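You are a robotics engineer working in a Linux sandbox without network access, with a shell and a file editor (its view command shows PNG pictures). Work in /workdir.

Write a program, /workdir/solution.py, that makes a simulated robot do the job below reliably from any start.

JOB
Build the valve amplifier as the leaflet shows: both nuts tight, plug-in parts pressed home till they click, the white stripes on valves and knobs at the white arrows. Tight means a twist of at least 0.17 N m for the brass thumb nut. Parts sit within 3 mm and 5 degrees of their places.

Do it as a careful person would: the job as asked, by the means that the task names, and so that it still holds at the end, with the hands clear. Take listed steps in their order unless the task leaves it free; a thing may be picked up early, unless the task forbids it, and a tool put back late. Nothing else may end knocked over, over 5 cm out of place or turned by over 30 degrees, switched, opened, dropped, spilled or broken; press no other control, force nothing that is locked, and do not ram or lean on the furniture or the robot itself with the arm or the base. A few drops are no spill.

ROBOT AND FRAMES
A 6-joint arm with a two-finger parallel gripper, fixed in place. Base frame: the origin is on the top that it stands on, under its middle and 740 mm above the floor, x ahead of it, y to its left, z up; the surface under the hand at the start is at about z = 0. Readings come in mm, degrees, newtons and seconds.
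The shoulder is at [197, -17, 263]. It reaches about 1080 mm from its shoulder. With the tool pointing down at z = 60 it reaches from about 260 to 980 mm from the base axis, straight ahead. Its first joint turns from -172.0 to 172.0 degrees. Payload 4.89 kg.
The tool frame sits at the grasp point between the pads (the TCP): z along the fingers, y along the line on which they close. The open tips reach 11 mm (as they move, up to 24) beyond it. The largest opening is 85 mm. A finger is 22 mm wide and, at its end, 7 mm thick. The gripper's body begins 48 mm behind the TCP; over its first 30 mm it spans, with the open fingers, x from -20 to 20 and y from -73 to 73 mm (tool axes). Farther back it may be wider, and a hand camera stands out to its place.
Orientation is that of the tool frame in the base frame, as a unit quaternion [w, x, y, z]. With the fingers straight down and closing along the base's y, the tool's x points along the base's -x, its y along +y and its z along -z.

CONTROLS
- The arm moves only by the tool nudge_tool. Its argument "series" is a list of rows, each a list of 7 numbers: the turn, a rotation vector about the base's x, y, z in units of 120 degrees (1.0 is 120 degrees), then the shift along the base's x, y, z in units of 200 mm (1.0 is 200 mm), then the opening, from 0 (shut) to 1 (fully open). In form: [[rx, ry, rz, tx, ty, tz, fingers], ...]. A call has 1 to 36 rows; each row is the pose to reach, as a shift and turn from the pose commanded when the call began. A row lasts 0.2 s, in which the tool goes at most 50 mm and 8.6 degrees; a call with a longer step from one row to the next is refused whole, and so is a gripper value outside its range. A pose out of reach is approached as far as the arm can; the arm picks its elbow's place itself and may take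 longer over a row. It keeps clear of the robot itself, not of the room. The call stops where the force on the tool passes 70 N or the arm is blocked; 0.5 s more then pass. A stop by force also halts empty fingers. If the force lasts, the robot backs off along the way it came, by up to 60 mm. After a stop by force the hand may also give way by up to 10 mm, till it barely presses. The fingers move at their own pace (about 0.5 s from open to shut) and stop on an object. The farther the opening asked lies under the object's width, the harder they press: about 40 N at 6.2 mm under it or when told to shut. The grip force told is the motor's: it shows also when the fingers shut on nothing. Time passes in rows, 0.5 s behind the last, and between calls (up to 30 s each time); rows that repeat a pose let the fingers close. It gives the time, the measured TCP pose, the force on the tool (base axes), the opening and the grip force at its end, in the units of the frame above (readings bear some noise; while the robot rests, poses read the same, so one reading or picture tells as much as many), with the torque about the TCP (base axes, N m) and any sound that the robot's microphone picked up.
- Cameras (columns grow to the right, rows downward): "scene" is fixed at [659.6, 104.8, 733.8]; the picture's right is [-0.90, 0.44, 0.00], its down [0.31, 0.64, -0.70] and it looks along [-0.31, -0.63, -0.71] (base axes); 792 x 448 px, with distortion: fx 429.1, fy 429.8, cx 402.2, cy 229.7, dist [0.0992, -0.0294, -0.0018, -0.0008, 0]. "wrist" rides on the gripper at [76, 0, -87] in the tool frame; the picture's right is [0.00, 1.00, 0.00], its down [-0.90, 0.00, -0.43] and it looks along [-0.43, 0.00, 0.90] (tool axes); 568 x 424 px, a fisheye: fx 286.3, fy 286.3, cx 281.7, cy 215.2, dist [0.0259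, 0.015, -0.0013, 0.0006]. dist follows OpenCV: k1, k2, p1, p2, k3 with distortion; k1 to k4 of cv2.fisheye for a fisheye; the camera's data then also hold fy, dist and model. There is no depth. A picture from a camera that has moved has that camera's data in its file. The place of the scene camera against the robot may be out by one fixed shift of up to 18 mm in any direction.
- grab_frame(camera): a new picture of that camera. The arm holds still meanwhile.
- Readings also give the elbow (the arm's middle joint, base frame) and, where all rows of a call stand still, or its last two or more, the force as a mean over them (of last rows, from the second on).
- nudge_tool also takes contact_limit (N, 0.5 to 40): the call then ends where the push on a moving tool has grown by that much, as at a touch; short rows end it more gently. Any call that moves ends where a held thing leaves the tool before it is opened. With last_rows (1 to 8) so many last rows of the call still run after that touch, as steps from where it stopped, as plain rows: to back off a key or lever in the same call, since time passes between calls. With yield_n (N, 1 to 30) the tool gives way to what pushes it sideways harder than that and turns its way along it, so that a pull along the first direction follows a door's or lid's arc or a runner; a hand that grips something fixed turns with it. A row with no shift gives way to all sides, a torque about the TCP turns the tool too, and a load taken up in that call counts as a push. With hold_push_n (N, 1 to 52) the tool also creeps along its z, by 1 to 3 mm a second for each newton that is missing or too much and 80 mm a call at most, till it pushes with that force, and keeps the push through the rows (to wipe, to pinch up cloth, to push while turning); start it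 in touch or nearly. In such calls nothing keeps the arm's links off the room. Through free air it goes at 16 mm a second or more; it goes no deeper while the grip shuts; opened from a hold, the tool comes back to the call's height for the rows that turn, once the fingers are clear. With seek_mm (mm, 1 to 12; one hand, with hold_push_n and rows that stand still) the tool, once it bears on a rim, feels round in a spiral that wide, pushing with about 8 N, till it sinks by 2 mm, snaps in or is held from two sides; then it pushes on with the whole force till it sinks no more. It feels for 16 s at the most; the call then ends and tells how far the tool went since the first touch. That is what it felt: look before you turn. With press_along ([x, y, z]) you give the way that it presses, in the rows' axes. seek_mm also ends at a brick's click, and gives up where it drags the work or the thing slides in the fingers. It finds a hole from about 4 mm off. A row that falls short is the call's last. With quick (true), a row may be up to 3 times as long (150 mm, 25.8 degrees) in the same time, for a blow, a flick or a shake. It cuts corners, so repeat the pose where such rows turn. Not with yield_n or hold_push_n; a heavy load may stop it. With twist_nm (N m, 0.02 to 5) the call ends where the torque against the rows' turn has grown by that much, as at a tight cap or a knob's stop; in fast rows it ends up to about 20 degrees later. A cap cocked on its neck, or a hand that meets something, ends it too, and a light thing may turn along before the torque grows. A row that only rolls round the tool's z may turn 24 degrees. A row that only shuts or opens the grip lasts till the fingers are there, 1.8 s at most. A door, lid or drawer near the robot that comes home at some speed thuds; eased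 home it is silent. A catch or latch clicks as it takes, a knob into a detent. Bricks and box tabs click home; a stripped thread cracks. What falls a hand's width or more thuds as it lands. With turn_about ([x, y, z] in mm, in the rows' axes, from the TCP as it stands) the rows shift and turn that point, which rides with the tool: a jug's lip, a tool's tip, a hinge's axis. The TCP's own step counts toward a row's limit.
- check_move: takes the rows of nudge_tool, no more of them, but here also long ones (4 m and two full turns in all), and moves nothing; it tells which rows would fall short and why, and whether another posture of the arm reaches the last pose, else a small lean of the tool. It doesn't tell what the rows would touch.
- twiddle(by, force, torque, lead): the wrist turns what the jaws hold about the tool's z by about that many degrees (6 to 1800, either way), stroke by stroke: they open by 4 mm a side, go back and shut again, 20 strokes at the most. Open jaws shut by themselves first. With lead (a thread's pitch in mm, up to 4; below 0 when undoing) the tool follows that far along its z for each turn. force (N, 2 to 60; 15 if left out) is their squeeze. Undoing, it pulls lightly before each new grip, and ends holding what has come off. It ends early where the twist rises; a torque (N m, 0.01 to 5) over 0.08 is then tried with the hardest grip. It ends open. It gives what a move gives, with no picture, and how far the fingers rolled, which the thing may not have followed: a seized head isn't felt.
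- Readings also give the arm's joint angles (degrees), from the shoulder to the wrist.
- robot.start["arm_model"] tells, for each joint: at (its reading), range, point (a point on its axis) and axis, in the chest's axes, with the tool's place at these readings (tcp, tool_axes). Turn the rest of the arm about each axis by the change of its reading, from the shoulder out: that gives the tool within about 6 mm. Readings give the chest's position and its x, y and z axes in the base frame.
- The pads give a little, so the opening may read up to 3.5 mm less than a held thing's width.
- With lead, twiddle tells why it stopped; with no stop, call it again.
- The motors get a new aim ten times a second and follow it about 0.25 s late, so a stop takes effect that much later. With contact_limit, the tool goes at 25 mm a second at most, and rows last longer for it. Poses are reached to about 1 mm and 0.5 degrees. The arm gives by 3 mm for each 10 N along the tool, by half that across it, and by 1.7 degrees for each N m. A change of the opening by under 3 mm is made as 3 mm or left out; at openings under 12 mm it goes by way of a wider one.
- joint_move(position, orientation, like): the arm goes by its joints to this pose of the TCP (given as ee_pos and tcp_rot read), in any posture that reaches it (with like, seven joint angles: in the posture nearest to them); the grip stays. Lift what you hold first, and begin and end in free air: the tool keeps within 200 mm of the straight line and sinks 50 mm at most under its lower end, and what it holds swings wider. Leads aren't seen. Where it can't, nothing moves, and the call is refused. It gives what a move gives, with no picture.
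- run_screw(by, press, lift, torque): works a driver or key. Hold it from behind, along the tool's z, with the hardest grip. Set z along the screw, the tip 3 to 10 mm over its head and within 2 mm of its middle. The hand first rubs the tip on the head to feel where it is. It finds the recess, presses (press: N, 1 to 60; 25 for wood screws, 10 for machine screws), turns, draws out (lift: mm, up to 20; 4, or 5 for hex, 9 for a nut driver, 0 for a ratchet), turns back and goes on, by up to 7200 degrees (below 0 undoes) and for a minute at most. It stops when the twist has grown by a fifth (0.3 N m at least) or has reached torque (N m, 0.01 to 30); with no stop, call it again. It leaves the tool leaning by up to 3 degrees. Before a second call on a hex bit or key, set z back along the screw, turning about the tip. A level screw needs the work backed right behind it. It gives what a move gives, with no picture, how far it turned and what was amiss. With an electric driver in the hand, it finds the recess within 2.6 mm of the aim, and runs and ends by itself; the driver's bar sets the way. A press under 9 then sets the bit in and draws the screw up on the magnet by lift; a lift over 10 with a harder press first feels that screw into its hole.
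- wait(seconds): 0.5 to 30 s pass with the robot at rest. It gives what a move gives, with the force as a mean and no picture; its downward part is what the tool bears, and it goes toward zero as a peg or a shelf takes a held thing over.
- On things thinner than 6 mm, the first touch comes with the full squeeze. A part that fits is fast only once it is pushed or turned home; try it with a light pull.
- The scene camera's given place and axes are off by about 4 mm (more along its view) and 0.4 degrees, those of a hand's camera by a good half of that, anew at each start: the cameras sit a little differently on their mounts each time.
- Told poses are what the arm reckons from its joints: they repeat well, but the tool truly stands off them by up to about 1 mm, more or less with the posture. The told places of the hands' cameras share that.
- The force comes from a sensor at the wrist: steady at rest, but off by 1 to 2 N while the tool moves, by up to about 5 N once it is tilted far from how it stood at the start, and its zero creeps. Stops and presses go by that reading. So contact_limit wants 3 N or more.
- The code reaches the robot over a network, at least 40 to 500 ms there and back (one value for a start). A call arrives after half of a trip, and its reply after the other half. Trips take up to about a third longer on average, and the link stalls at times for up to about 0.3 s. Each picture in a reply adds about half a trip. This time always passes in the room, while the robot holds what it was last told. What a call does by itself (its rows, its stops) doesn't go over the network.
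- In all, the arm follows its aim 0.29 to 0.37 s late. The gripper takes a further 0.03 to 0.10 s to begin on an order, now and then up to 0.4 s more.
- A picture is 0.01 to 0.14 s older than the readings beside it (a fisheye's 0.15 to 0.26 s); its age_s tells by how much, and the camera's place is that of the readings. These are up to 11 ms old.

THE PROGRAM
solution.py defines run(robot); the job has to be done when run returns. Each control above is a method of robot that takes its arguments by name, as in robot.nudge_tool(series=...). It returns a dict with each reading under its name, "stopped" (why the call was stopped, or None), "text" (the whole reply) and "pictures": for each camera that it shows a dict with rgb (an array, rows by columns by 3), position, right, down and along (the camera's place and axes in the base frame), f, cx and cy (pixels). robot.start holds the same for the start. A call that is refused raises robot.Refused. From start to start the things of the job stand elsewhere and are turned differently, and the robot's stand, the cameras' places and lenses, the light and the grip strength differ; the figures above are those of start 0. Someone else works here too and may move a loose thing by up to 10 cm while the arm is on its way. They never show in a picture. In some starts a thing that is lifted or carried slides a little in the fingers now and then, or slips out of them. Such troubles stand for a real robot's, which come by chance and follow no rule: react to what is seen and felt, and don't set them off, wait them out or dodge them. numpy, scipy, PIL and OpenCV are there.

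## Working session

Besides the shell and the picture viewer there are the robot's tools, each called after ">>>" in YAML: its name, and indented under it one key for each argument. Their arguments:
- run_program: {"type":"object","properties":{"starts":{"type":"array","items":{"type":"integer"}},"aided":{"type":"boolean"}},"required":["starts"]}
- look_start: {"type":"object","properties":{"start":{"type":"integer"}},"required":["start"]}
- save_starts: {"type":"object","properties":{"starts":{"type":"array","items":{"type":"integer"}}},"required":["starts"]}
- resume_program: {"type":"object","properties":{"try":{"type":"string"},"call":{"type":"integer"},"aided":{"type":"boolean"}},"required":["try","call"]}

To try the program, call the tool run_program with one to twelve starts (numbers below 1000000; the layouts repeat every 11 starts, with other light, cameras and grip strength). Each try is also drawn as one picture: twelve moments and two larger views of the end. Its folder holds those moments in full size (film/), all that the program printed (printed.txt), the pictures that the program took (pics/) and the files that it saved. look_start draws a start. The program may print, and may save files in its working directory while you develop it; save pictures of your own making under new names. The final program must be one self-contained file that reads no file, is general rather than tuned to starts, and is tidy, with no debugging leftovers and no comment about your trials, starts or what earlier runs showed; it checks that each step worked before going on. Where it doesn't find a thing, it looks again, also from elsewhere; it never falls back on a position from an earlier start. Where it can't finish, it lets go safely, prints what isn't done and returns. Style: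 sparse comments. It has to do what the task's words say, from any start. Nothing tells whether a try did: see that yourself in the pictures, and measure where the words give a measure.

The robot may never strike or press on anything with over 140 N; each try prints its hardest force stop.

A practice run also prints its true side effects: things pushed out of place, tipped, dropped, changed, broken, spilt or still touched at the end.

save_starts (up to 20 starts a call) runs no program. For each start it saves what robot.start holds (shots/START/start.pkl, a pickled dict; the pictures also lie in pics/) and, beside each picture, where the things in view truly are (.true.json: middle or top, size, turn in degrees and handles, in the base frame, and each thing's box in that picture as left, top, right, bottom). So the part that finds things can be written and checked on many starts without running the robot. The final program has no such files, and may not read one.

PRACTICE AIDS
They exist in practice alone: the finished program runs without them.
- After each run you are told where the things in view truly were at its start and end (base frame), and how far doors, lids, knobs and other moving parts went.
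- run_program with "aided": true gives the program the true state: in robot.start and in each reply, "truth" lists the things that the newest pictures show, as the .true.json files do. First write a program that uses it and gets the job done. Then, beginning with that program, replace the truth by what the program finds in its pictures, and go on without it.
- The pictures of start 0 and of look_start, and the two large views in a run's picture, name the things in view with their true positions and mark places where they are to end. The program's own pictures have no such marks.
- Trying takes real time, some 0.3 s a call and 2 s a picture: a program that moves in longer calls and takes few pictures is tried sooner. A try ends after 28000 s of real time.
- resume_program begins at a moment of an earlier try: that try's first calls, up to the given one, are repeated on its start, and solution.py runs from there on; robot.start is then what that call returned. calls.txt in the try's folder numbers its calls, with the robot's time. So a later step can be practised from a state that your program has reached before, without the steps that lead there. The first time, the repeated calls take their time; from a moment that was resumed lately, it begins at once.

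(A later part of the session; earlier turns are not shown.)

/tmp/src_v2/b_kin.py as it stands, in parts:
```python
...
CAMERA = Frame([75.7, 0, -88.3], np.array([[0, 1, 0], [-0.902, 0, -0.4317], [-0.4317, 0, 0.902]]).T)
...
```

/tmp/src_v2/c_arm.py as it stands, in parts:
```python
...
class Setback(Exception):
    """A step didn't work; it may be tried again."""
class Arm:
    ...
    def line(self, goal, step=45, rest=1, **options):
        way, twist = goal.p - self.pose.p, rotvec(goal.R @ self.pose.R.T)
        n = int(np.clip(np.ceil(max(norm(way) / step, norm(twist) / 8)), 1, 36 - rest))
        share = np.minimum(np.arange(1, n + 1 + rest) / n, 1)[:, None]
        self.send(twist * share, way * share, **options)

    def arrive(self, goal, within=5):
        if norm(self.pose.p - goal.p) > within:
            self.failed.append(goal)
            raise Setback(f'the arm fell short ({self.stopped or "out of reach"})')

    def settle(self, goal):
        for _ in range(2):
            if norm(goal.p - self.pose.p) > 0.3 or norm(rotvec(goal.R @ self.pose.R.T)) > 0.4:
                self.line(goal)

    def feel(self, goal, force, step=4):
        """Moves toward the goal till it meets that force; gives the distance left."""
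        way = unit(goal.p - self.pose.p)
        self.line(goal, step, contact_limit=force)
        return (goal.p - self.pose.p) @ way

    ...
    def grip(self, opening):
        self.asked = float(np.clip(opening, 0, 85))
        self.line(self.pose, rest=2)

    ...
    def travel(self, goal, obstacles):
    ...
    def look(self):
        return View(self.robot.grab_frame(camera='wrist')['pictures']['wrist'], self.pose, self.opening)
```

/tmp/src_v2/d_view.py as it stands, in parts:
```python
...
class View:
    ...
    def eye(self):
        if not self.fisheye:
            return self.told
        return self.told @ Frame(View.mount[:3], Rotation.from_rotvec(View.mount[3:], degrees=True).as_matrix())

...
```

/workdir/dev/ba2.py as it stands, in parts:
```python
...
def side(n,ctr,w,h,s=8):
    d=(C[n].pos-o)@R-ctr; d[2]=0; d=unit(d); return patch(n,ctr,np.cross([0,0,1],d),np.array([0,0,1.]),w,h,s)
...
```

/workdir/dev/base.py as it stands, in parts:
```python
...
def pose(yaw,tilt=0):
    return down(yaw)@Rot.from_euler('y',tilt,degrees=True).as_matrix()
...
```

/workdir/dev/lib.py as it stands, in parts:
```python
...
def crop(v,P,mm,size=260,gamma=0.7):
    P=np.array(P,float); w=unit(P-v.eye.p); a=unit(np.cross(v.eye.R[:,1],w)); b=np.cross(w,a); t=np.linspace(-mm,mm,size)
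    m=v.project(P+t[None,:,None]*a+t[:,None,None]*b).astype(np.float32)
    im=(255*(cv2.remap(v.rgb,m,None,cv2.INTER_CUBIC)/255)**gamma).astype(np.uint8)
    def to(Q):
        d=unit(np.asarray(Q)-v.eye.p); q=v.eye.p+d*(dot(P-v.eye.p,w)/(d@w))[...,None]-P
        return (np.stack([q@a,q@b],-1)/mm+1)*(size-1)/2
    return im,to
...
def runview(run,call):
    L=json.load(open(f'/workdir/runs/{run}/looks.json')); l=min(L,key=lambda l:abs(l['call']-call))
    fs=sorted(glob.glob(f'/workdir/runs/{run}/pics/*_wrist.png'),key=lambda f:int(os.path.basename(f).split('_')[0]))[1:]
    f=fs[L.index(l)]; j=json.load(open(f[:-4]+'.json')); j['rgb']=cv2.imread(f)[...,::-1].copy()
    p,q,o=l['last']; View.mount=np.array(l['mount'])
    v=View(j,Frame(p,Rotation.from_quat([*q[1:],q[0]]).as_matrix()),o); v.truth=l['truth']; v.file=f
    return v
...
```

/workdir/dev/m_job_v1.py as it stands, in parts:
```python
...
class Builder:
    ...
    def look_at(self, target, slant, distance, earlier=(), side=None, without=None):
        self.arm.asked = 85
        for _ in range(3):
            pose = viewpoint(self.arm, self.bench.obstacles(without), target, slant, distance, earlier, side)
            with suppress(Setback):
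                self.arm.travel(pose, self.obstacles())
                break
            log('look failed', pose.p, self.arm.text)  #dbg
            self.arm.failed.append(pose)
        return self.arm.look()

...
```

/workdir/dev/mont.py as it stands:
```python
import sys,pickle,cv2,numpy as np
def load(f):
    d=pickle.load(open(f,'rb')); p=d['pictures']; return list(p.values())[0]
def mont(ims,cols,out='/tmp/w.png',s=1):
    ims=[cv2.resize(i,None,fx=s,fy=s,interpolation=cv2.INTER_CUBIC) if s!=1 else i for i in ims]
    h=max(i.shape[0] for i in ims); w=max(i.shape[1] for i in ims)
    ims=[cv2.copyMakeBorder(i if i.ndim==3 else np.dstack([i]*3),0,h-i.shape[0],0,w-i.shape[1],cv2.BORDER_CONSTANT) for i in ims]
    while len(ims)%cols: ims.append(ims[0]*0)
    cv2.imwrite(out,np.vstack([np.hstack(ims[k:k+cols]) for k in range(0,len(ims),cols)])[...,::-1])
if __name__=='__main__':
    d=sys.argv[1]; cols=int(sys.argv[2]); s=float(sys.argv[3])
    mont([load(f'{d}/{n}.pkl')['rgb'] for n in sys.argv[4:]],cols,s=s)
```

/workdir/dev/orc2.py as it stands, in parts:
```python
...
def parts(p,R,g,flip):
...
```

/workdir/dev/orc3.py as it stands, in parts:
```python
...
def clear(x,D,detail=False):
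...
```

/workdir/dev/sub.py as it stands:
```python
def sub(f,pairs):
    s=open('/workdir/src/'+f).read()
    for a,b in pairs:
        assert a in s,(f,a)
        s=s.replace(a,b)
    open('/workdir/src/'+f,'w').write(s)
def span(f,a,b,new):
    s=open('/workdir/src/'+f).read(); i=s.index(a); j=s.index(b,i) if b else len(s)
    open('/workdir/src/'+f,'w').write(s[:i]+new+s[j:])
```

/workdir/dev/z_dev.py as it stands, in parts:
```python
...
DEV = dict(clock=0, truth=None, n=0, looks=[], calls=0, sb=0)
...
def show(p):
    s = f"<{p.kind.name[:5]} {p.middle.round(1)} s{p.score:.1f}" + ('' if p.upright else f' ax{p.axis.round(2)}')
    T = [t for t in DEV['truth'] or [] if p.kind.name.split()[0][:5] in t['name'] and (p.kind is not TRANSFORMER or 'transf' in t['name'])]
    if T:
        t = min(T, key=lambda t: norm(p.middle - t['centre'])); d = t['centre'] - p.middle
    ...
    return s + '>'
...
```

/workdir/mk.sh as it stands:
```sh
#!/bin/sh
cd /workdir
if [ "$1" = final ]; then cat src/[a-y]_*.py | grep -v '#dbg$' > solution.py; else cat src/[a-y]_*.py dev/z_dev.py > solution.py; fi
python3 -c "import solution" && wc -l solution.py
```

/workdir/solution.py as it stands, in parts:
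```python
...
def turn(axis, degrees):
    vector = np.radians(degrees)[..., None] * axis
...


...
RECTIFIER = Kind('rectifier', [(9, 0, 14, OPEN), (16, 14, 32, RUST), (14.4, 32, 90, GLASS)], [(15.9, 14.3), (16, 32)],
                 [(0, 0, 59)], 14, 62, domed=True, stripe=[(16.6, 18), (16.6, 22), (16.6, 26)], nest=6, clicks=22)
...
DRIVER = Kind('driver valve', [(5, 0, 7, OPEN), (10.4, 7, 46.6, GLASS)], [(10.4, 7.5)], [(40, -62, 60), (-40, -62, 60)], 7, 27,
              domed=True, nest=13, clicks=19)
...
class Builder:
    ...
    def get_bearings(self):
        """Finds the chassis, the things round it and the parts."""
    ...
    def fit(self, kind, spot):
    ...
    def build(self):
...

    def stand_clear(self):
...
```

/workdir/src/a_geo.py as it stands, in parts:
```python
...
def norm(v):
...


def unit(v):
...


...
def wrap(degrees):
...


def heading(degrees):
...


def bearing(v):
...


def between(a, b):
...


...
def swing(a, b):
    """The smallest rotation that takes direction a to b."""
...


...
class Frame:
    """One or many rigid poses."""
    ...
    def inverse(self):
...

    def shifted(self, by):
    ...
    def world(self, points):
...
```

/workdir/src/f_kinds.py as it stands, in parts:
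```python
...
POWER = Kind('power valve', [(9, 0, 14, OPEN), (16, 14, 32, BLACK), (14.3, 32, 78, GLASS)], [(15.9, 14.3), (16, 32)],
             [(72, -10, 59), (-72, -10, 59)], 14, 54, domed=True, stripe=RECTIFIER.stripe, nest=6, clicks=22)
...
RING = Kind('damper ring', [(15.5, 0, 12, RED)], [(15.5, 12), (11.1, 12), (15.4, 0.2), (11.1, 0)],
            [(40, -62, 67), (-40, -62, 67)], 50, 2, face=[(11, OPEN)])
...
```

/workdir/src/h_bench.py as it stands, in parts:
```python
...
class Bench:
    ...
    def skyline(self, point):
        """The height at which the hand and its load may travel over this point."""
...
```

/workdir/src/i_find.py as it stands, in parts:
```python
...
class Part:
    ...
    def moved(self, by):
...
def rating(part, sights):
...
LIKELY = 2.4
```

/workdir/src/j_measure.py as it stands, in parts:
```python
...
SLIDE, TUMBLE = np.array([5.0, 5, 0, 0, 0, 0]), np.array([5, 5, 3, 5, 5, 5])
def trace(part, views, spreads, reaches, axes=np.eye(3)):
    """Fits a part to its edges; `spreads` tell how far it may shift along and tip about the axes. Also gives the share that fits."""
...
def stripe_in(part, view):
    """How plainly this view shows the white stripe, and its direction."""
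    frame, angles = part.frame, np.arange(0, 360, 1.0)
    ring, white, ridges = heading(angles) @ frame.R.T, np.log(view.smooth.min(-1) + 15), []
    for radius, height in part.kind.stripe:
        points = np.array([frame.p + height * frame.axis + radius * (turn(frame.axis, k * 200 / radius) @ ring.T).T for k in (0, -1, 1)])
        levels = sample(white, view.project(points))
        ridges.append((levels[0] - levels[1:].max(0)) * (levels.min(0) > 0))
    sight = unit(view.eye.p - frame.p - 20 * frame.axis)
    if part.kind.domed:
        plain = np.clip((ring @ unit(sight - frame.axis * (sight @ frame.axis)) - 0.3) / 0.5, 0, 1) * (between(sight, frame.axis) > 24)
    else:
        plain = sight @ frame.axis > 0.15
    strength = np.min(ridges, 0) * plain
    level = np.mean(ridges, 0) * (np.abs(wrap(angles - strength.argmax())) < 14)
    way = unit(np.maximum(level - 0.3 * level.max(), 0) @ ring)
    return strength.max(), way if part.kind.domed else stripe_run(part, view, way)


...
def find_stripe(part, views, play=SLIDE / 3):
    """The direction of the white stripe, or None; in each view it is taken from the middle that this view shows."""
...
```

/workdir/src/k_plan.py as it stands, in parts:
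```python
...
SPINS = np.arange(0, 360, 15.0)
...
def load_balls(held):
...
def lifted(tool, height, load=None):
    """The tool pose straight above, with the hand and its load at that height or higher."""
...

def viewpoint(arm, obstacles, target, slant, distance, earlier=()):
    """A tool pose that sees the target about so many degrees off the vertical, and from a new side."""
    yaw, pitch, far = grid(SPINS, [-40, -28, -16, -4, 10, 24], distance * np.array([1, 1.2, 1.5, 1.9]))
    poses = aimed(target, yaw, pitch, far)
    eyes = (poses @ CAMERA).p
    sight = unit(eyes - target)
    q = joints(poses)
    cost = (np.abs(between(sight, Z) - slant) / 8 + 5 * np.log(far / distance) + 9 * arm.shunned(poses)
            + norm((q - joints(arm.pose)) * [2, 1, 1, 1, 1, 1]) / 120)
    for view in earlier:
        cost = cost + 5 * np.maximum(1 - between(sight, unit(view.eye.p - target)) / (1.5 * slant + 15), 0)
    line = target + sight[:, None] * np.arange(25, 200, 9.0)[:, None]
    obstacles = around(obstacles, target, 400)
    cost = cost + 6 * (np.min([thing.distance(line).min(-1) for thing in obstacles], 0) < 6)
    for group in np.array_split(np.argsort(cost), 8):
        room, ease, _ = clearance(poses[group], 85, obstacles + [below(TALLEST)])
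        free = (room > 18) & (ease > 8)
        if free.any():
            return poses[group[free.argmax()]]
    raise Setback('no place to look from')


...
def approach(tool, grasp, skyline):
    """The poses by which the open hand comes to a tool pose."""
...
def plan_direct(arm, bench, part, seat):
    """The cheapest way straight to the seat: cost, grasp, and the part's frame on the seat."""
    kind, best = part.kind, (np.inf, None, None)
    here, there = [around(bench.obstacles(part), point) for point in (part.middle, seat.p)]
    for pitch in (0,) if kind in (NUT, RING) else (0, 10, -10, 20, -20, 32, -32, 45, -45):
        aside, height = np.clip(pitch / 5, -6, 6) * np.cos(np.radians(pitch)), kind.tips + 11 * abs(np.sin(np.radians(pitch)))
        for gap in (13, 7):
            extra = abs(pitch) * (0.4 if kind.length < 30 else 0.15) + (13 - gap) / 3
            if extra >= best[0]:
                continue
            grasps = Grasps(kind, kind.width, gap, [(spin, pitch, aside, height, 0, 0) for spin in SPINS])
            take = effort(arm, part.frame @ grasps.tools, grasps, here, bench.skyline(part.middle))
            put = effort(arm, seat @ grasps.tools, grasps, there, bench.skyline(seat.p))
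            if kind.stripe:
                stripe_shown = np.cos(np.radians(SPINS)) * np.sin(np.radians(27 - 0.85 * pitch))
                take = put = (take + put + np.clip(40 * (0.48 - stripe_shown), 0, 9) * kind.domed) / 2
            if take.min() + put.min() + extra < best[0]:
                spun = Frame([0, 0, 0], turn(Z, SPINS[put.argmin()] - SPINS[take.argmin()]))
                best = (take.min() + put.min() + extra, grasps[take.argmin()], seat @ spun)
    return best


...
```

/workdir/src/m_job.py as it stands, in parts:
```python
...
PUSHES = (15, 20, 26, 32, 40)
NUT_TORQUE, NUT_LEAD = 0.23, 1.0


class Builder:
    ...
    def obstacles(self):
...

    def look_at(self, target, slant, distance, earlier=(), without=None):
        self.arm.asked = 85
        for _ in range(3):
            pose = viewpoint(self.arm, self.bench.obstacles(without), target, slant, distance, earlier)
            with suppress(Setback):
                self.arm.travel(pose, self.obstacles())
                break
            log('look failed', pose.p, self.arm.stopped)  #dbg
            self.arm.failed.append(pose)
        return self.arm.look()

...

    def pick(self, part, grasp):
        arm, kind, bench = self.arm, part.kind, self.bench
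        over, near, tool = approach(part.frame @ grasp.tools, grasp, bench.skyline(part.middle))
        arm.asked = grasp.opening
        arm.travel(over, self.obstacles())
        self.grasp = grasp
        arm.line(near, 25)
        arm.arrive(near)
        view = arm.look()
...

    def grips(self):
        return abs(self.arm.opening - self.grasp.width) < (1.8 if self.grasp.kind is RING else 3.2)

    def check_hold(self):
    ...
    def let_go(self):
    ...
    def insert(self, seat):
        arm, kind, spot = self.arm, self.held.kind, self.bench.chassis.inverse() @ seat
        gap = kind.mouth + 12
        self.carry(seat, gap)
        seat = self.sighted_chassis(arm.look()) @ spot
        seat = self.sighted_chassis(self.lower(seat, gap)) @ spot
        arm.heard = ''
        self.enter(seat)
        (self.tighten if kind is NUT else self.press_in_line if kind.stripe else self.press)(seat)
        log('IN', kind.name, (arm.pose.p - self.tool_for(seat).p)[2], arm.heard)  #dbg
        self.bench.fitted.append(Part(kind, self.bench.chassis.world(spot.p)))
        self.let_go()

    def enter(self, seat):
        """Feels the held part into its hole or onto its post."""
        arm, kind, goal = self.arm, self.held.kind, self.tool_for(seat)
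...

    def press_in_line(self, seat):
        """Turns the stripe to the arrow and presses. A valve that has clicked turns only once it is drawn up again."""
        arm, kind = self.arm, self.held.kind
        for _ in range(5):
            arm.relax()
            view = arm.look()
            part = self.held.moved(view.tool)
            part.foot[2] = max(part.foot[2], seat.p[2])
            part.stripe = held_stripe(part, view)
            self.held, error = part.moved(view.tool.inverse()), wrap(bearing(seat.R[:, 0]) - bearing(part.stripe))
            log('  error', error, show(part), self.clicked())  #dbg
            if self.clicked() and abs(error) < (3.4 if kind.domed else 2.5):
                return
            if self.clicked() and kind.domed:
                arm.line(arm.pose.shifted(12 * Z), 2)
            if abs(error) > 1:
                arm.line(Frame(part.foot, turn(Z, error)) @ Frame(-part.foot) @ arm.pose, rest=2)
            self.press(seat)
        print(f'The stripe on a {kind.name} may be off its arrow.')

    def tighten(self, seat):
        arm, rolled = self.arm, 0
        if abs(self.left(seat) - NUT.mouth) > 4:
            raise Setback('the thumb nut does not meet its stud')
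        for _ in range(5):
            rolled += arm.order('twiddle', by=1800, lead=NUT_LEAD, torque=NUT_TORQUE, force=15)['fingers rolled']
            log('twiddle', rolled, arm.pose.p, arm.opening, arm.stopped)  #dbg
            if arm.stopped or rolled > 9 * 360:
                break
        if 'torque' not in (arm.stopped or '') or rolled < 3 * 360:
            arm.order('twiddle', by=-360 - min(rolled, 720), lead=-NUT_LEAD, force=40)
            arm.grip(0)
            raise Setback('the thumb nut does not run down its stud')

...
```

View /workdir/runs/023_start33/film.png

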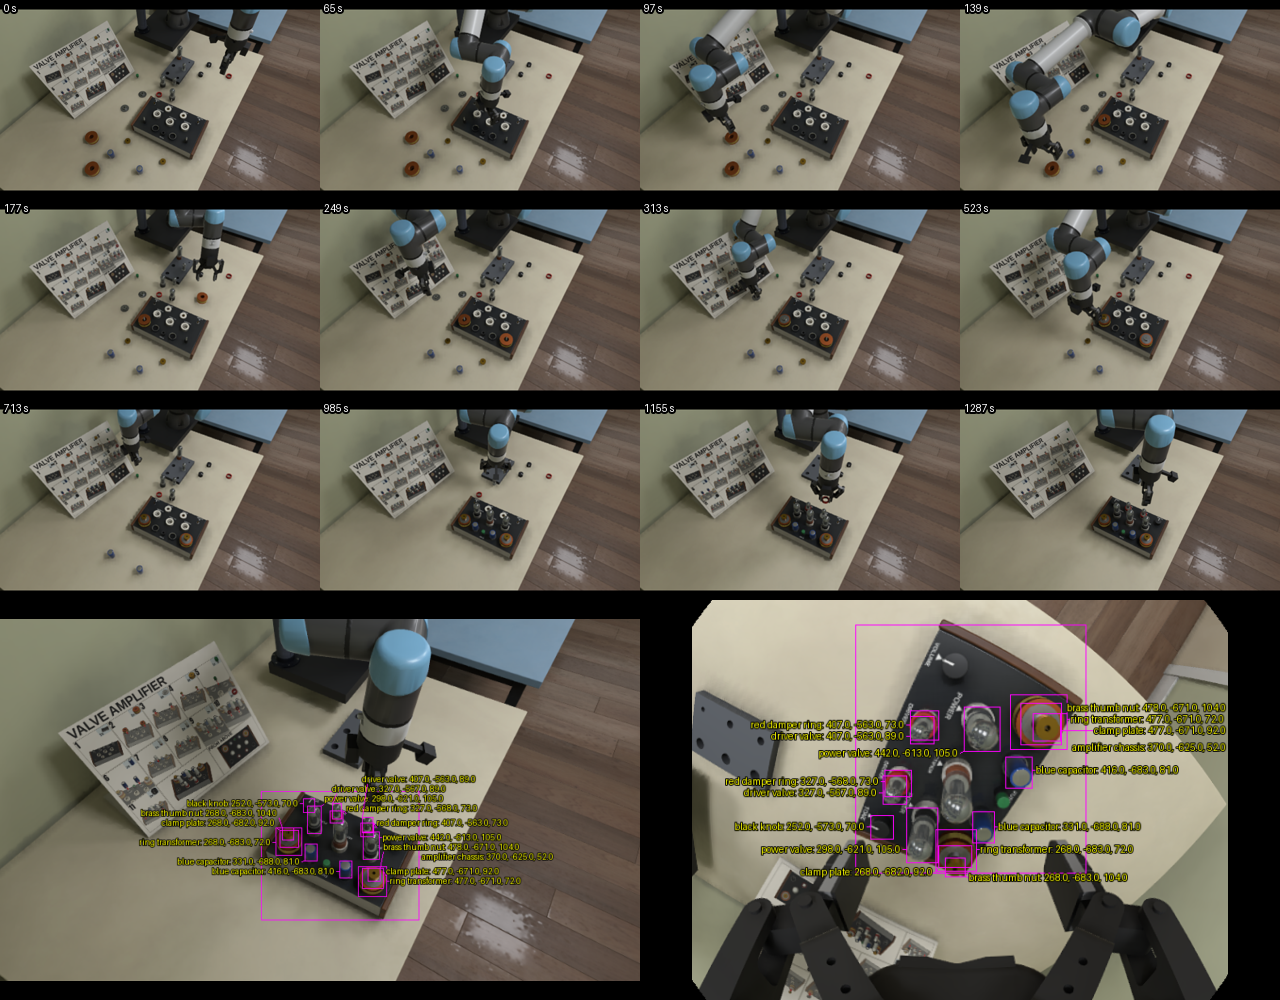

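```bash
cd /workdir && grep -n "" runs/023_start33/log.txt | awk -F: '/IN recti/{f=1} f{print} /IN power/{n++} n==2&&/after/{exit}' | cut -c1-230
```

```text
198:880s #370 IN rectifier 0.10 snap
199:884s #374 after <recti [ 370.3 -627.9  111.9] s0.0> [ 0.09 -0.12  0.73] 0.48 -0.89 want y -266.75
200:892s #378    rival [0. 0. 1.] 4.89 0.47 0.00 -6.78
201:892s #378    rival [ 0.33 -0.6   0.73] 2.42 0.24 0.00 -2.97
202:892s #378    rival [-0.27  0.58 -0.77] 2.28 0.22 0.00 -2.67
203:892s #378 study <power [ 295.7 -473.5   46.2] s4.9 T[-0.7  1.5 -0.1] y-70> [4.4, 5.0]
204:892s #378 stripe -69.99
205:892s #378 plan True 2.07 [ 30.   -10.    -1.97  55.91   0.     0.  ] 13 [ 297.71 -621.92   59.  ] [-75.37  28.99 111.63 132.43  95.77 145.03] [-82.38  31.3  101.29 141.62  85.69 -25.29]
206:896s #382 near <power [ 295.3 -472.8   46.2] s4.9 T[-0.3  0.8 -0.1] y-70> [-0.34  0.75  0.  ] 4.68 0.55
207:906s #388 grip 28.70 [0.4 0.1 1.7] [0.46 0.35 0.16] 42.50
208:916s #393 local [ 0.02 -0.01 -0.  ] 0.05 0.87
209:918s #395    stripe seen -8.71
210:918s #395 hold <power [ 298.  -621.7  131.6] s4.9 T[ 0.  -0.3  0.4] y82> change [ 0.43 -0.27  0.  ] (np.float64(93.3), np.float64(84.5))
211:918s #395 local [ 0.05  0.43 -0.01] 0.43 0.90
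212:923s #398   at [0.01 0.21 2.  ] [0.6 0.3 0.8]  STOP
213:925s #399   at [0.01 0.01 2.  ] [0.4 0.5 1.9]  STOP
214:925s #400    stripe seen None
215:925s #400   error -0.16 <power [ 298.  -621.6  107.1] s4.9 ax[-0. -0.  1.] T[-0.   0.6 -1.1] y89> False
216:925s #400   at [0.01 0.01 2.  ] [0.4 0.5 1.9]  STOP
217:928s #401   pressed 26 snap
218:928s #402    stripe seen None
219:928s #402   error -0.25 <power [ 298.2 -621.2  105.9] s4.9 T[-0.2  0.2 -0.9] y89> True
220:928s #402 IN power valve 0.70 snap
221:932s #406 after <power [ 297.9 -621.8  105.6] s0.0 T[ 0.1  0.8 -0.6] y89> [0.21 0.14 0.48] 0.56 None want y -266.75
222:942s #411    rival [0. 0. 1.] 5.25 0.53 0.00 -7.38
223:942s #411    rival [-0.08  0.99  0.14] 1.84 0.23 0.00 -2.37
224:942s #411    rival [ 0.1  -0.98 -0.16] 1.39 0.30 0.00 -2.09
225:942s #411 study <power [ 207.9 -422.3   46.2] s5.2 T[ 0.1  0.3 -0.1] y-163> [4.9, 5.1]
226:942s #411 stripe -162.76
227:942s #411 plan True 1.93 [  0.   -10.    -1.97  55.91   0.     0.  ] 13 [ 441.48 -613.75   59.  ] [ -93.76   18.64  132.06  147.08   80.67 -111.29] [-67.66  37.89  89.54 136.89  93.26  18.82]
228:946s #415 near <power [ 208.4 -423.    46.2] s5.2 T[-0.4  1.  -0.1] y-163> [ 0.48 -0.73  0.  ] 5.35 0.71
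229:955s #420 grip 28.70 [0.2 0.5 0.6] [-0.23  0.11  0.06] 42.40
230:962s #424 local [-0.02  0.06  0.  ] 0.12 0.93
231:964s #426    stripe seen -1.57
232:964s #426 hold <power [ 441.2 -614.   130.8] s5.2 T[-0.2  1.   0.2] y-267 t1> change [ 0.11 -0.13 -0.  ] (np.float64(93.4), np.float64(92.6))
233:964s #426 local [ 0.11  0.28 -0.02] 0.34 0.87
234:970s #429   at [-0.37  0.19  1.2 ] [1.  0.1 1.1]  STOP
235:970s #429   at [-0.37  0.19  1.2 ] [1.  0.1 1.1]  STOP
236:970s #430    stripe seen 0.45
237:970s #430   error -0.41 <power [ 441.3 -613.6  106.4] s5.2 T[-0.3  0.6 -0.4] y-266 t1> False
238:970s #430   at [-0.37  0.19  1.2 ] [1.  0.1 1.1]  STOP
239:972s #431   pressed 26 snap
240:972s #432    stripe seen 0.06
241:972s #432   error -0.51 <power [ 441.4 -613.8  105.2] s5.2 ax[0.   0.01 1.  ] T[ 0.6  0.8 -0.2] y-266> True
242:972s #432 IN power valve -0.00 snap
243:977s #436 after <power [ 441.5 -613.9  105.6] s0.0 T[ 0.5  0.9 -0.6] y-266> [-0.   -0.15  0.42] 0.67 -0.09 want y -266.75
```

```bash
cd /workdir && grep -n "" runs/023_start25/log.txt | awk -F: '/IN driv/{n++} n>=1{print} n==2&&/after/{exit}' | cut -c1-230; grep "local\|chassis" runs/023_start25/log.txt | cut -c1-150
```

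```text
301:1203s #564 IN driver valve -0.10 snap
302:1208s #568 after <drive [ 338.  -500.9   88.4] s0.0 T[ 0.  -0.1  0.6]> [-0.25 -0.04 -0.06] 0.85 None want y -94.02
303:1214s #572    rival [0. 0. 1.] 4.69 0.55 0.00 -6.90
304:1214s #572    rival [-0.53  0.83  0.19] 1.81 0.26 0.48 -1.96
305:1214s #572    rival [ 0.53 -0.84 -0.11] 1.60 0.30 0.00 -2.28
306:1214s #572 study <drive [ 204.4 -214.8   41.5] s4.7 T[ 0.6 -0.2  0.5]> [4.2, 4.8]
307:1214s #572 plan True 4.81 [90.   32.    5.09 32.83  0.    0.  ] 13 [ 258.44 -495.3    60.  ] [-88.31  13.29 140.64 121.94  89.11   1.43] [-81.94  36.63  89.77  94.43  91.55  -2.48]
308:1214s #573 check: would fall short: row 23 (row 23: the arm would meet the robot's body; short by 5.0 mm and 0.0 degrees; no clear posture reaches the last pose from here; it does with the tool turned by [0.0, 13.0, 8.
309:1214s #573 plan True 4.83 [105.    32.     5.09  32.83   0.     0.  ] 13 [ 258.44 -495.3    60.  ] [-82.68  14.38 139.02 121.63  94.06  -6.52] [-81.94  36.63  89.77  94.43  91.55  -2.48]
310:1225s #578 near <drive [ 204.8 -215.1   41.5] s4.7 T[0.2 0.1 0.5]> [ 0.47 -0.35  0.  ] 2.25 0.75
311:1234s #584 grip 20.30 [-0.2  0.2  1.8] [ 0.67 -0.28  0.79] 32.10
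312:1240s #588 local [0.37 0.05 0.22] 0.43 0.80
313:1242s #590 hold <drive [ 258.  -495.2  107.8] s4.7 ax[0.   0.01 1.  ] T[0.  0.2 0.2]> change [ 0.    0.   -5.26] None
314:1242s #590 local [0.85 0.27 0.52] 1.04 0.67
315:1248s #594   at [ 0.43 -0.11 -1.46] [-0.5  0.3  0.2]  
316:1248s #594   at [ 0.43 -0.11 -1.46] [-0.5  0.3  0.2]  
317:1248s #594   at [ 0.43 -0.11 -1.46] [-0.5  0.3  0.2]  
318:1250s #595   pressed 20 
319:1250s #595   at [ 0.53 -0.91 -3.96] [-0.2  0.1  2.1]  STOP
320:1252s #596   pressed 26 snap
321:1252s #596 IN driver valve -5.36 snap
322:1256s #600 after <drive [ 258.2 -494.8   88.9] s0.0 T[-0.2 -0.2  0.1]> [-0.26  0.51  0.38] 0.86 None want y -94.02
34s #30 find chassis [ 303.11 -437.95    0.  ] 0.96
88s #42 chassis [ 302.72 -437.92    0.  ] -4.15 0.83 [ 1.78  0.35  2.7  -0.14  0.21  0.14]
117s #60 local [ 0.42 -0.33 -0.  ] 0.52 0.87
119s #62 local [ 0.32 -0.48  0.  ] 0.55 0.83
196s #109 local [ 0.13  0.23 -0.  ] 0.36 0.79
197s #111 local [-0.05  0.27  0.  ] 0.35 0.73
240s #138 local [ 0.32 -0.33 -0.  ] 0.43 0.88
241s #140 local [ 0.27 -0.44 -0.  ] 0.48 0.86
280s #166 local [-0.69  0.36  0.01] 0.80 0.79
282s #168 local [0.05 0.28 0.  ] 0.40 0.78
320s #194 local [ 0.35 -0.25 -0.  ] 0.40 0.85
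321s #196 local [ 0.49 -0.24 -0.  ] 0.51 0.85
500s #225 local [0.77 0.62 0.  ] 1.21 0.82
501s #227 local [0.77 0.4  0.  ] 1.05 0.71
662s #244 chassis [ 302.69 -436.26    0.  ] -4.02 0.82 [ 1.78  0.35  2.7  -0.14  0.21  0.14]
687s #262 local [0.33 0.44 0.  ] 0.54 0.85
689s #264 local [-0.37 -0.75  0.01] 0.81 0.65
732s #292 local [0.24 0.07 0.  ] 0.30 0.88
733s #294 local [ 0.42  0.17 -0.  ] 0.50 0.75
778s #322 local [ 0.2  -0.12  0.  ] 0.34 0.90
780s #324 local [-0.08  0.18  0.  ] 0.18 0.75
927s #403 local [ 0.26 -0.14 -0.04] 0.30 0.99
928s #405 local [ 0.   -0.04 -0.  ] 0.04 0.90
1036s #463 local [-0.01 -0.23 -0.  ] 0.20 0.96
1038s #465 local [0.01 0.07 0.  ] 0.06 0.94
1145s #524 local [ 0.08 -0.1  -0.01] 0.15 0.79
1147s #526 local [-0.27 -0.17  0.05] 0.30 0.75
1191s #556 local [ 0.56 -0.76  0.2 ] 0.96 0.92
1193s #558 local [ 0.43 -0.21  0.15] 0.50 0.93
1240s #588 local [0.37 0.05 0.22] 0.43 0.80
1242s #590 local [0.85 0.27 0.52] 1.04 0.67
1288s #619 local [-0.03  0.11  0.  ] 0.11 0.95
1290s #621 local [-0.08  0.19  0.  ] 0.18 0.94
1376s #671 local [ 0.08 -0.03 -0.  ] 0.11 0.81
1377s #673 local [ 0.26  0.03 -0.  ] 0.27 0.81
1422s #699 local [ 0.54 -0.2   0.  ] 0.58 0.58
1424s #701 local [0. 0. 0.] 0.00 None
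1471s #732 local [ 0.28  0.12 -0.  ] 0.41 0.89
1473s #734 local [0. 0. 0.] 0.00 None
```

```bash
cd /workdir && cat dev/lib.py && ls runs/023_start33/pics | head -5 && ls runs/023_start33/pics | wc -l
```

```text
import pickle,glob,json,sys,time,os
for f in sorted(glob.glob('/workdir/src/[a-y]_*.py')): exec(compile(open(f).read(),f,'exec'))
np.set_printoptions(suppress=True,linewidth=200,precision=2)
sys.path.insert(0,'/workdir/dev')
from mont import mont
def shot(k): return pickle.load(open(f'/workdir/shots/{k}/start.pkl','rb'))
def truth(k):
    T=[]
    for f in glob.glob(f'/workdir/shots/*/pics/*.true.json'):
        if int(f.split('/')[3])%11==k%11:
            for t in json.load(open(f))['things']:
                if not any(u['name']==t['name'] and norm(np.subtract(u['centre'],t['centre']))<8 for u in T): T.append(t)
    return T
def survey(k):
    f=sorted(glob.glob(f'/workdir/runs/01[01]_start{k}/survey.pkl'))[-1]; st,out=pickle.load(open(f,'rb'))
    T=[]
    for tr in [st['truth']]+[o[4] for o in out]:
        for t in tr:
            if not any(u['name']==t['name'] and norm(np.subtract(u['centre'],t['centre']))<8 for u in T): T.append(t)
    return st,[View(o[0],Frame(o[1],o[2]),o[3]) for o in out],T
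def oldview(run,n):
    d=pickle.load(open(f'/workdir/runs/{run}/{n}.pkl','rb'))
    return View(d['pictures']['wrist'],Frame(*d['ee']) if 'ee' in d else None,d.get('opening',85))
def crop(v,P,mm,size=260,gamma=0.7):
    P=np.array(P,float); w=unit(P-v.eye.p); a=unit(np.cross(v.eye.R[:,1],w)); b=np.cross(w,a); t=np.linspace(-mm,mm,size)
    m=v.project(P+t[None,:,None]*a+t[:,None,None]*b).astype(np.float32)
    im=(255*(cv2.remap(v.rgb,m,None,cv2.INTER_CUBIC)/255)**gamma).astype(np.uint8)
    def to(Q):
        d=unit(np.asarray(Q)-v.eye.p); q=v.eye.p+d*(dot(P-v.eye.p,w)/(d@w))[...,None]-P
        return (np.stack([q@a,q@b],-1)/mm+1)*(size-1)/2
    return im,to
KN={'ring t':TRANSFORMER,'clamp ':PLATE,'brass ':NUT,'fuse c':FUSE,'blue c':CAPACITOR,'rectif':RECTIFIER,'power ':POWER,'driver':DRIVER,'red da':RING,'black ':KNOB}
def chassis_of(k):
    p,R,m=pickle.load(open('/workdir/dev/chassis.pkl','rb'))[k]; View.mount=m; return Frame(p,R)
def unpack(t):
    rgb,p,R,K,dist,tp,tR,op=t
    return View(dict(rgb=rgb,position=p,right=R[:,0],down=R[:,1],along=R[:,2],f=K[0,0],fy=K[1,1],cx=K[0,2],cy=K[1,2],dist=dist,model='fisheye'),Frame(tp,tR),op)
def draw(v,p,mm=None,size=300,dots=True):
    k=p.kind; im,to=crop(v,p.middle,mm or np.hypot(k.length/2,k.radius)+4,size); fr,e,_=facing(k,p.foot[None],p.axis[None],v.eye.p); pts,_,sh=[c[0] for c in k.outline(e,48)]
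    if dots:
        for q in to(fr[0].world(pts[sh&~k.hidden(pts,e[0])])): cv2.circle(im,np.int32(q*8).tolist(),6,(255,0,255),-1,cv2.LINE_AA,3)
    return im
def runview(run,call):
    L=json.load(open(f'/workdir/runs/{run}/looks.json')); l=min(L,key=lambda l:abs(l['call']-call))
    fs=sorted(glob.glob(f'/workdir/runs/{run}/pics/*_wrist.png'),key=lambda f:int(os.path.basename(f).split('_')[0]))[1:]
    f=fs[L.index(l)]; j=json.load(open(f[:-4]+'.json')); j['rgb']=cv2.imread(f)[...,::-1].copy()
    p,q,o=l['last']; View.mount=np.array(l['mount'])
    v=View(j,Frame(p,Rotation.from_quat([*q[1:],q[0]]).as_matrix()),o); v.truth=l['truth']; v.file=f
    return v
def runsurvey(run,n=14):
    L=json.load(open(f'/workdir/runs/{run}/looks.json'))
    V=[runview(run,l['call']) for l in L[1:1+n]]; View.mount=np.array(L[n+1]['mount'])
    f=f'/workdir/runs/{run}/log.txt'; f=f if os.path.exists(f) else f'/workdir/runs/{run}/printed.txt'
    import re; line=[l for l in open(f) if re.search(r'#\d+ chassis \[',l)][0]; x=[float(t) for t in re.findall(r'-?\d+\.\d*',line.split('chassis')[1])]
    return Frame([x[0],x[1],0],turn(Z,x[3])),V
000_scene.json
000_scene.png
000_wrist.json
000_wrist.png
002_wrist.json
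306
```

```bash
cd /workdir && cat > /tmp/s0.py <<'E'
exec(open('/workdir/dev/lib.py').read())
log=lambda *a:None
ims=[]
for c in (382,393,395,400,402,406):
    v=runview('023_start33',c)
    t=min([t for t in v.truth if 'power' in t['name']],key=lambda t:norm(np.subtract(t['centre'][:2],v.tool.p[:2])))
    p=Part(POWER,np.array(t['centre'])-POWER.length/2*Z,stripe=heading(float(t['yaw']-90)))
    q=trace(p,[v],SLIDE/10,(3,2,1.5))[0]
    s,w=stripe_in(q,v); sight=unit(v.eye.p-p.foot-20*Z)
    print(c,t['centre'],t['yaw']-90,'strength',round(s,2),'seen',round(bearing(w),1),'cam bearing',round(bearing(sight),1),'slant',round(between(sight,Z),1))
    ims.append(crop(v,p.foot+25*Z,30,360)[0])
mont(ims,3)
E
python3 /tmp/s0.py
```

```text
382 [295.0, -472.0, 46.0] -70.0 strength 0.63 seen -68.6 cam bearing -40.3 slant 29.3
393 [298.0, -622.0, 233.0] 82.0 strength 0.93 seen 83.4 cam bearing 123.0 slant 34.2
395 [298.0, -622.0, 132.0] 82.0 strength 0.85 seen 84.4 cam bearing 123.4 slant 34.3
400 [298.0, -621.0, 106.0] 89.0 strength -0.0 seen -152.9 cam bearing 133.3 slant 34.0
402 [298.0, -621.0, 105.0] 89.0 strength 0.09 seen 94.3 cam bearing 133.1 slant 34.2
406 [298.0, -621.0, 105.0] 89.0 strength 0.07 seen 90.1 cam bearing 133.2 slant 25.8
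```

View /tmp/w.png

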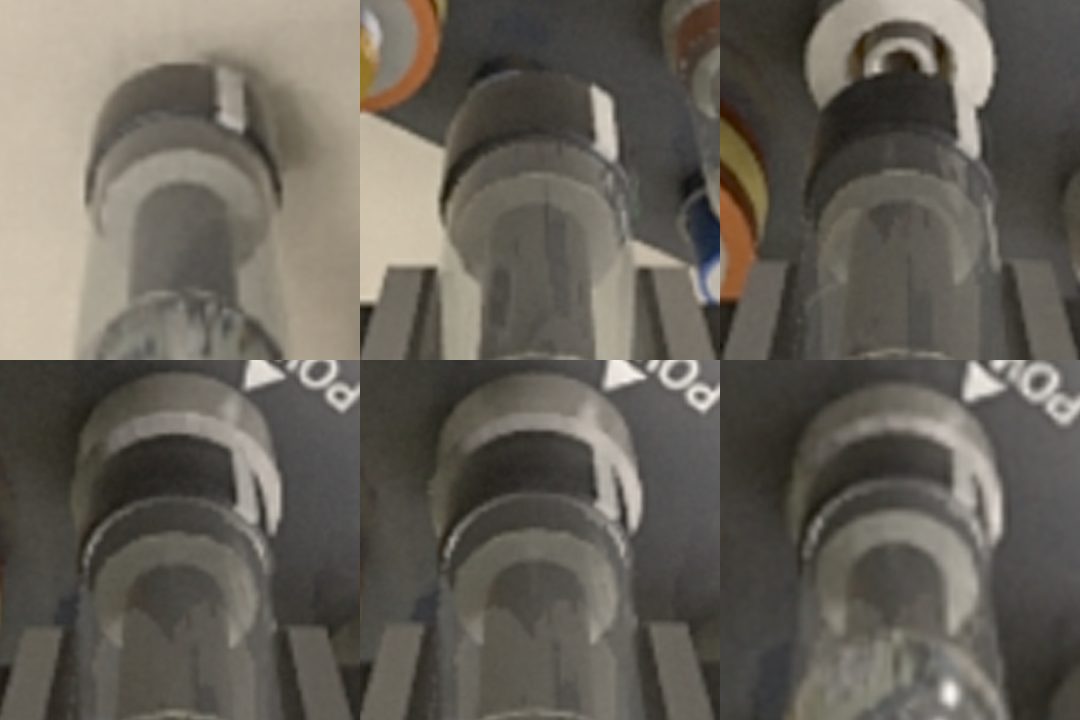

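```bash
cd /workdir && cat dev/x_subset.py dev/sub.py && cp -r src /tmp/src_0950 && cat > /tmp/e.py <<'E'
exec(open('/workdir/dev/sub.py').read())
sub('k_plan.py',[
('''def viewpoint(arm, obstacles, target, slant, distance, earlier=()):
    """A tool pose that sees the target about so many degrees off the vertical, and from a new side."""''',
'''def viewpoint(arm, obstacles, target, slant, distance, earlier=(), side=None):
    """A tool pose that sees the target about so many degrees off the vertical, and from a new side or the given one."""'''),
('''    for view in earlier:
        cost = cost + 5 *''','''    if side is not None:
        cost = cost + between(unit(sight * [1, 1, 0]), side) / 4
    for view in earlier:
        cost = cost + 5 *'''),
('''take = put = (take + put + np.clip(40 * (0.48 - stripe_shown), 0, 9) * kind.domed) / 2''',
 '''take = put = (take + put + np.clip(40 * (0.48 - stripe_shown) + np.abs(wrap(SPINS)) / 12, 0, 9) * kind.domed) / 2'''),
])
sub('m_job.py',[
('''    def look_at(self, target, slant, distance, earlier=(), without=None):''','''    def look_at(self, target, slant, distance, earlier=(), without=None, side=None):'''),
('''target, slant, distance, earlier)
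            with''','''target, slant, distance, earlier, side)
            with'''),
])
span('m_job.py','    def pick(self, part, grasp):','    def grips(self):','''    def reach_for(self, part, grasp):
        arm = self.arm
        over, near, _ = approach(part.frame @ grasp.tools, grasp, self.bench.skyline(part.middle))
        arm.asked = grasp.opening
        arm.travel(over, self.obstacles())
        self.grasp = grasp
        arm.line(near, 25)
        arm.arrive(near)

    def close_on(self, part):
        arm, grasp = self.arm, self.grasp
        _, near, tool = approach(part.frame @ grasp.tools, grasp, 0)
        arm.settle(near)
        if arm.feel(tool, 6, 5) > 2.5:
            arm.failed.append(tool)
            raise Setback('the fingers met something')
        arm.settle(tool)
        arm.grip(grasp.width - 3 if part.kind is RING else 0)
        log('grip', arm.opening, arm.force, arm.pose.p - tool.p, DEV['gf'])  #dbg
        if not self.grips():
            arm.failed.append(tool)
            raise Setback(f'the grip on the {part.kind.name} is wrong')
        held = part.moved(arm.pose.inverse())
        held = held.moved(Frame([0, 0, 0], swing(held.axis, unit(held.axis * [1, 0, 1]))))
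        held.foot[1] = 0
        self.held, arm.load = held, load_balls(held)

    def pick(self, part, grasp):
        arm, bench = self.arm, self.bench
        self.reach_for(part, grasp)
        view = arm.look()
        seen, _ = trace(part, [view], SLIDE / 2, (3, 1.5))
        log('near', show(seen), seen.foot - part.foot, rating(seen, [self.sight(view, part)]), _)  #dbg
        if rating(seen, [self.sight(view, part)]) < LIKELY - 0.8:
            raise Setback(f'the {part.kind.name} has been moved')
        sight = unit(view.eye.p - part.middle)
        shift, depthwise = seen.foot - part.foot, unit(sight * [1, 1, 0])
        part.foot += shift - depthwise * (shift @ depthwise) * np.interp(between(sight, Z), [35, 55], [0, 1])
        self.close_on(part)
        bench.parts.remove(part)
        bench.ghosts.clear()
        arm.line(arm.pose.shifted(20 * Z), 6, rest=0)
        self.check_hold()
        arm.line(lifted(arm.pose, bench.skyline(part.middle), arm.load), 25)
        self.check_hold()

''')
sub('m_job.py',[
('''        self.bench.fitted.append(Part(kind, self.bench.chassis.world(spot.p)))
        self.let_go()
''','''        self.bench.fitted.append(Part(kind, self.bench.chassis.world(spot.p)))
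        self.let_go()
        if kind.stripe and kind.domed:
            self.check_stripe(seat)
'''),
('''    def tighten(self, seat):''','''    def check_stripe(self, seat):
        """Looks at the valve just fitted from the side of its arrow, and seats it again if its stripe is off."""
        bench, arrow = self.bench, seat.R[:, 0]
        for _ in range(3):
            valve = Part(bench.fitted[-1].kind, seat.p)
            valve.stripe = find_stripe(valve, [self.look_at(seat.p + 22 * Z, 42, 175, without=bench.fitted[-1], side=arrow)])
            log('front', None if valve.stripe is None else wrap(bearing(valve.stripe) - bearing(arrow)), bearing(arrow), show(valve), wrap(bearing((self.arm.pose @ CAMERA).p - seat.p) - bearing(arrow)))  #dbg
            if valve.stripe is None or between(valve.stripe, arrow) < STRIPE_PLAY:
                return
            grasp = plan_direct(self.arm, bench, valve, seat)[1]
            if grasp is None:
                break
            self.reach_for(valve, grasp)
            self.close_on(valve)
            fitted = bench.fitted.pop()
            self.press_in_line(seat, 0.6 * STRIPE_PLAY)
            bench.fitted.append(fitted)
            self.let_go()
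        print(f'The stripe on a {valve.kind.name} may be off its arrow.')

    def tighten(self, seat):'''),
('''    def press_in_line(self, seat):''','''    def press_in_line(self, seat, play=STRIPE_PLAY):'''),
('''abs(error) < (3.4 if kind.domed else 2.5):''','''abs(error) < (play if kind.domed else 0.75 * play):'''),
('''NUT_TORQUE, NUT_LEAD = 0.23, 1.0
''','''NUT_TORQUE, NUT_LEAD = 0.23, 1.0
STRIPE_PLAY = 3.2
'''),
])
E
python3 /tmp/e.py && ./mk.sh
```

```text
def _run(robot):
    b = Builder(robot); b.get_bearings()
    key = min(SUBSETS, key=lambda p: norm(np.subtract(p, b.bench.chassis.p[:2])))
    for kind, i, off in SUBSETS[key]:
        real = b.lower
        def lower(place, gap):
            view = real(place, gap)
            if off and place.p[2] > 30: b.held = b.held.moved(Frame(b.held.foot, turn(b.held.axis, float(off))) @ Frame(-b.held.foot))
            return view
        b.lower = lower
        if off > 10:
            press = b.press_in_line
            b.press_in_line = lambda seat: (b.press(seat), press(seat))
        try: b.fit(kind, kind.seats[i])
        except Setback as e: log('GAVE UP', e)
        b.lower = real; b.__dict__.pop('press_in_line', None)
    b.stand_clear()
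SUBSETS = {(548, 317): [(FUSE, 0, 0), (KNOB, 0, 12)], (412, -522): [(POWER, 0, 0), (POWER, 1, 12)],
           (627, 142): [(TRANSFORMER, 0, 0), (PLATE, 0, 0), (NUT, 0, 0)], (300, -553): [(RECTIFIER, 0, 8), (DRIVER, 0, 0), (RING, 0, 0), (KNOB, 0, 8)]}
def sub(f,pairs):
    s=open('/workdir/src/'+f).read()
    for a,b in pairs:
        assert a in s,(f,a)
        s=s.replace(a,b)
    open('/workdir/src/'+f,'w').write(s)
def span(f,a,b,new):
    s=open('/workdir/src/'+f).read(); i=s.index(a); j=s.index(b,i) if b else len(s)
    open('/workdir/src/'+f,'w').write(s[:i]+new+s[j:])
1992 solution.py
```

```bash
cd /workdir && cat > dev/x_front.py <<'E'

def _run(robot):
    b = Builder(robot); b.get_bearings()
    if norm(b.bench.chassis.p[:2] - (370, -628)) > 25:
        b.get_bearings = lambda: None
        try: b.build()
        except Setback as e: log('GAVE UP', e)
        return b.stand_clear()
    for kind, i, off in [(RECTIFIER, 0, 6), (POWER, 0, -5), (POWER, 1, 4), (DRIVER, 0, 0)]:
        real = b.press_in_line
        def once(seat, *a):
            b.__dict__.pop('press_in_line')
            return real(seat @ Frame([0, 0, 0], turn(Z, float(off))), *a)
        b.press_in_line = once
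        try: b.fit(kind, kind.seats[i])
        except Setback as e: log('GAVE UP', e)
        b.__dict__.pop('press_in_line', None)
    b.stand_clear()
E
./mk.sh && cat dev/x_front.py >> solution.py && python3 -c "import solution"
```

```text
1992 solution.py
```

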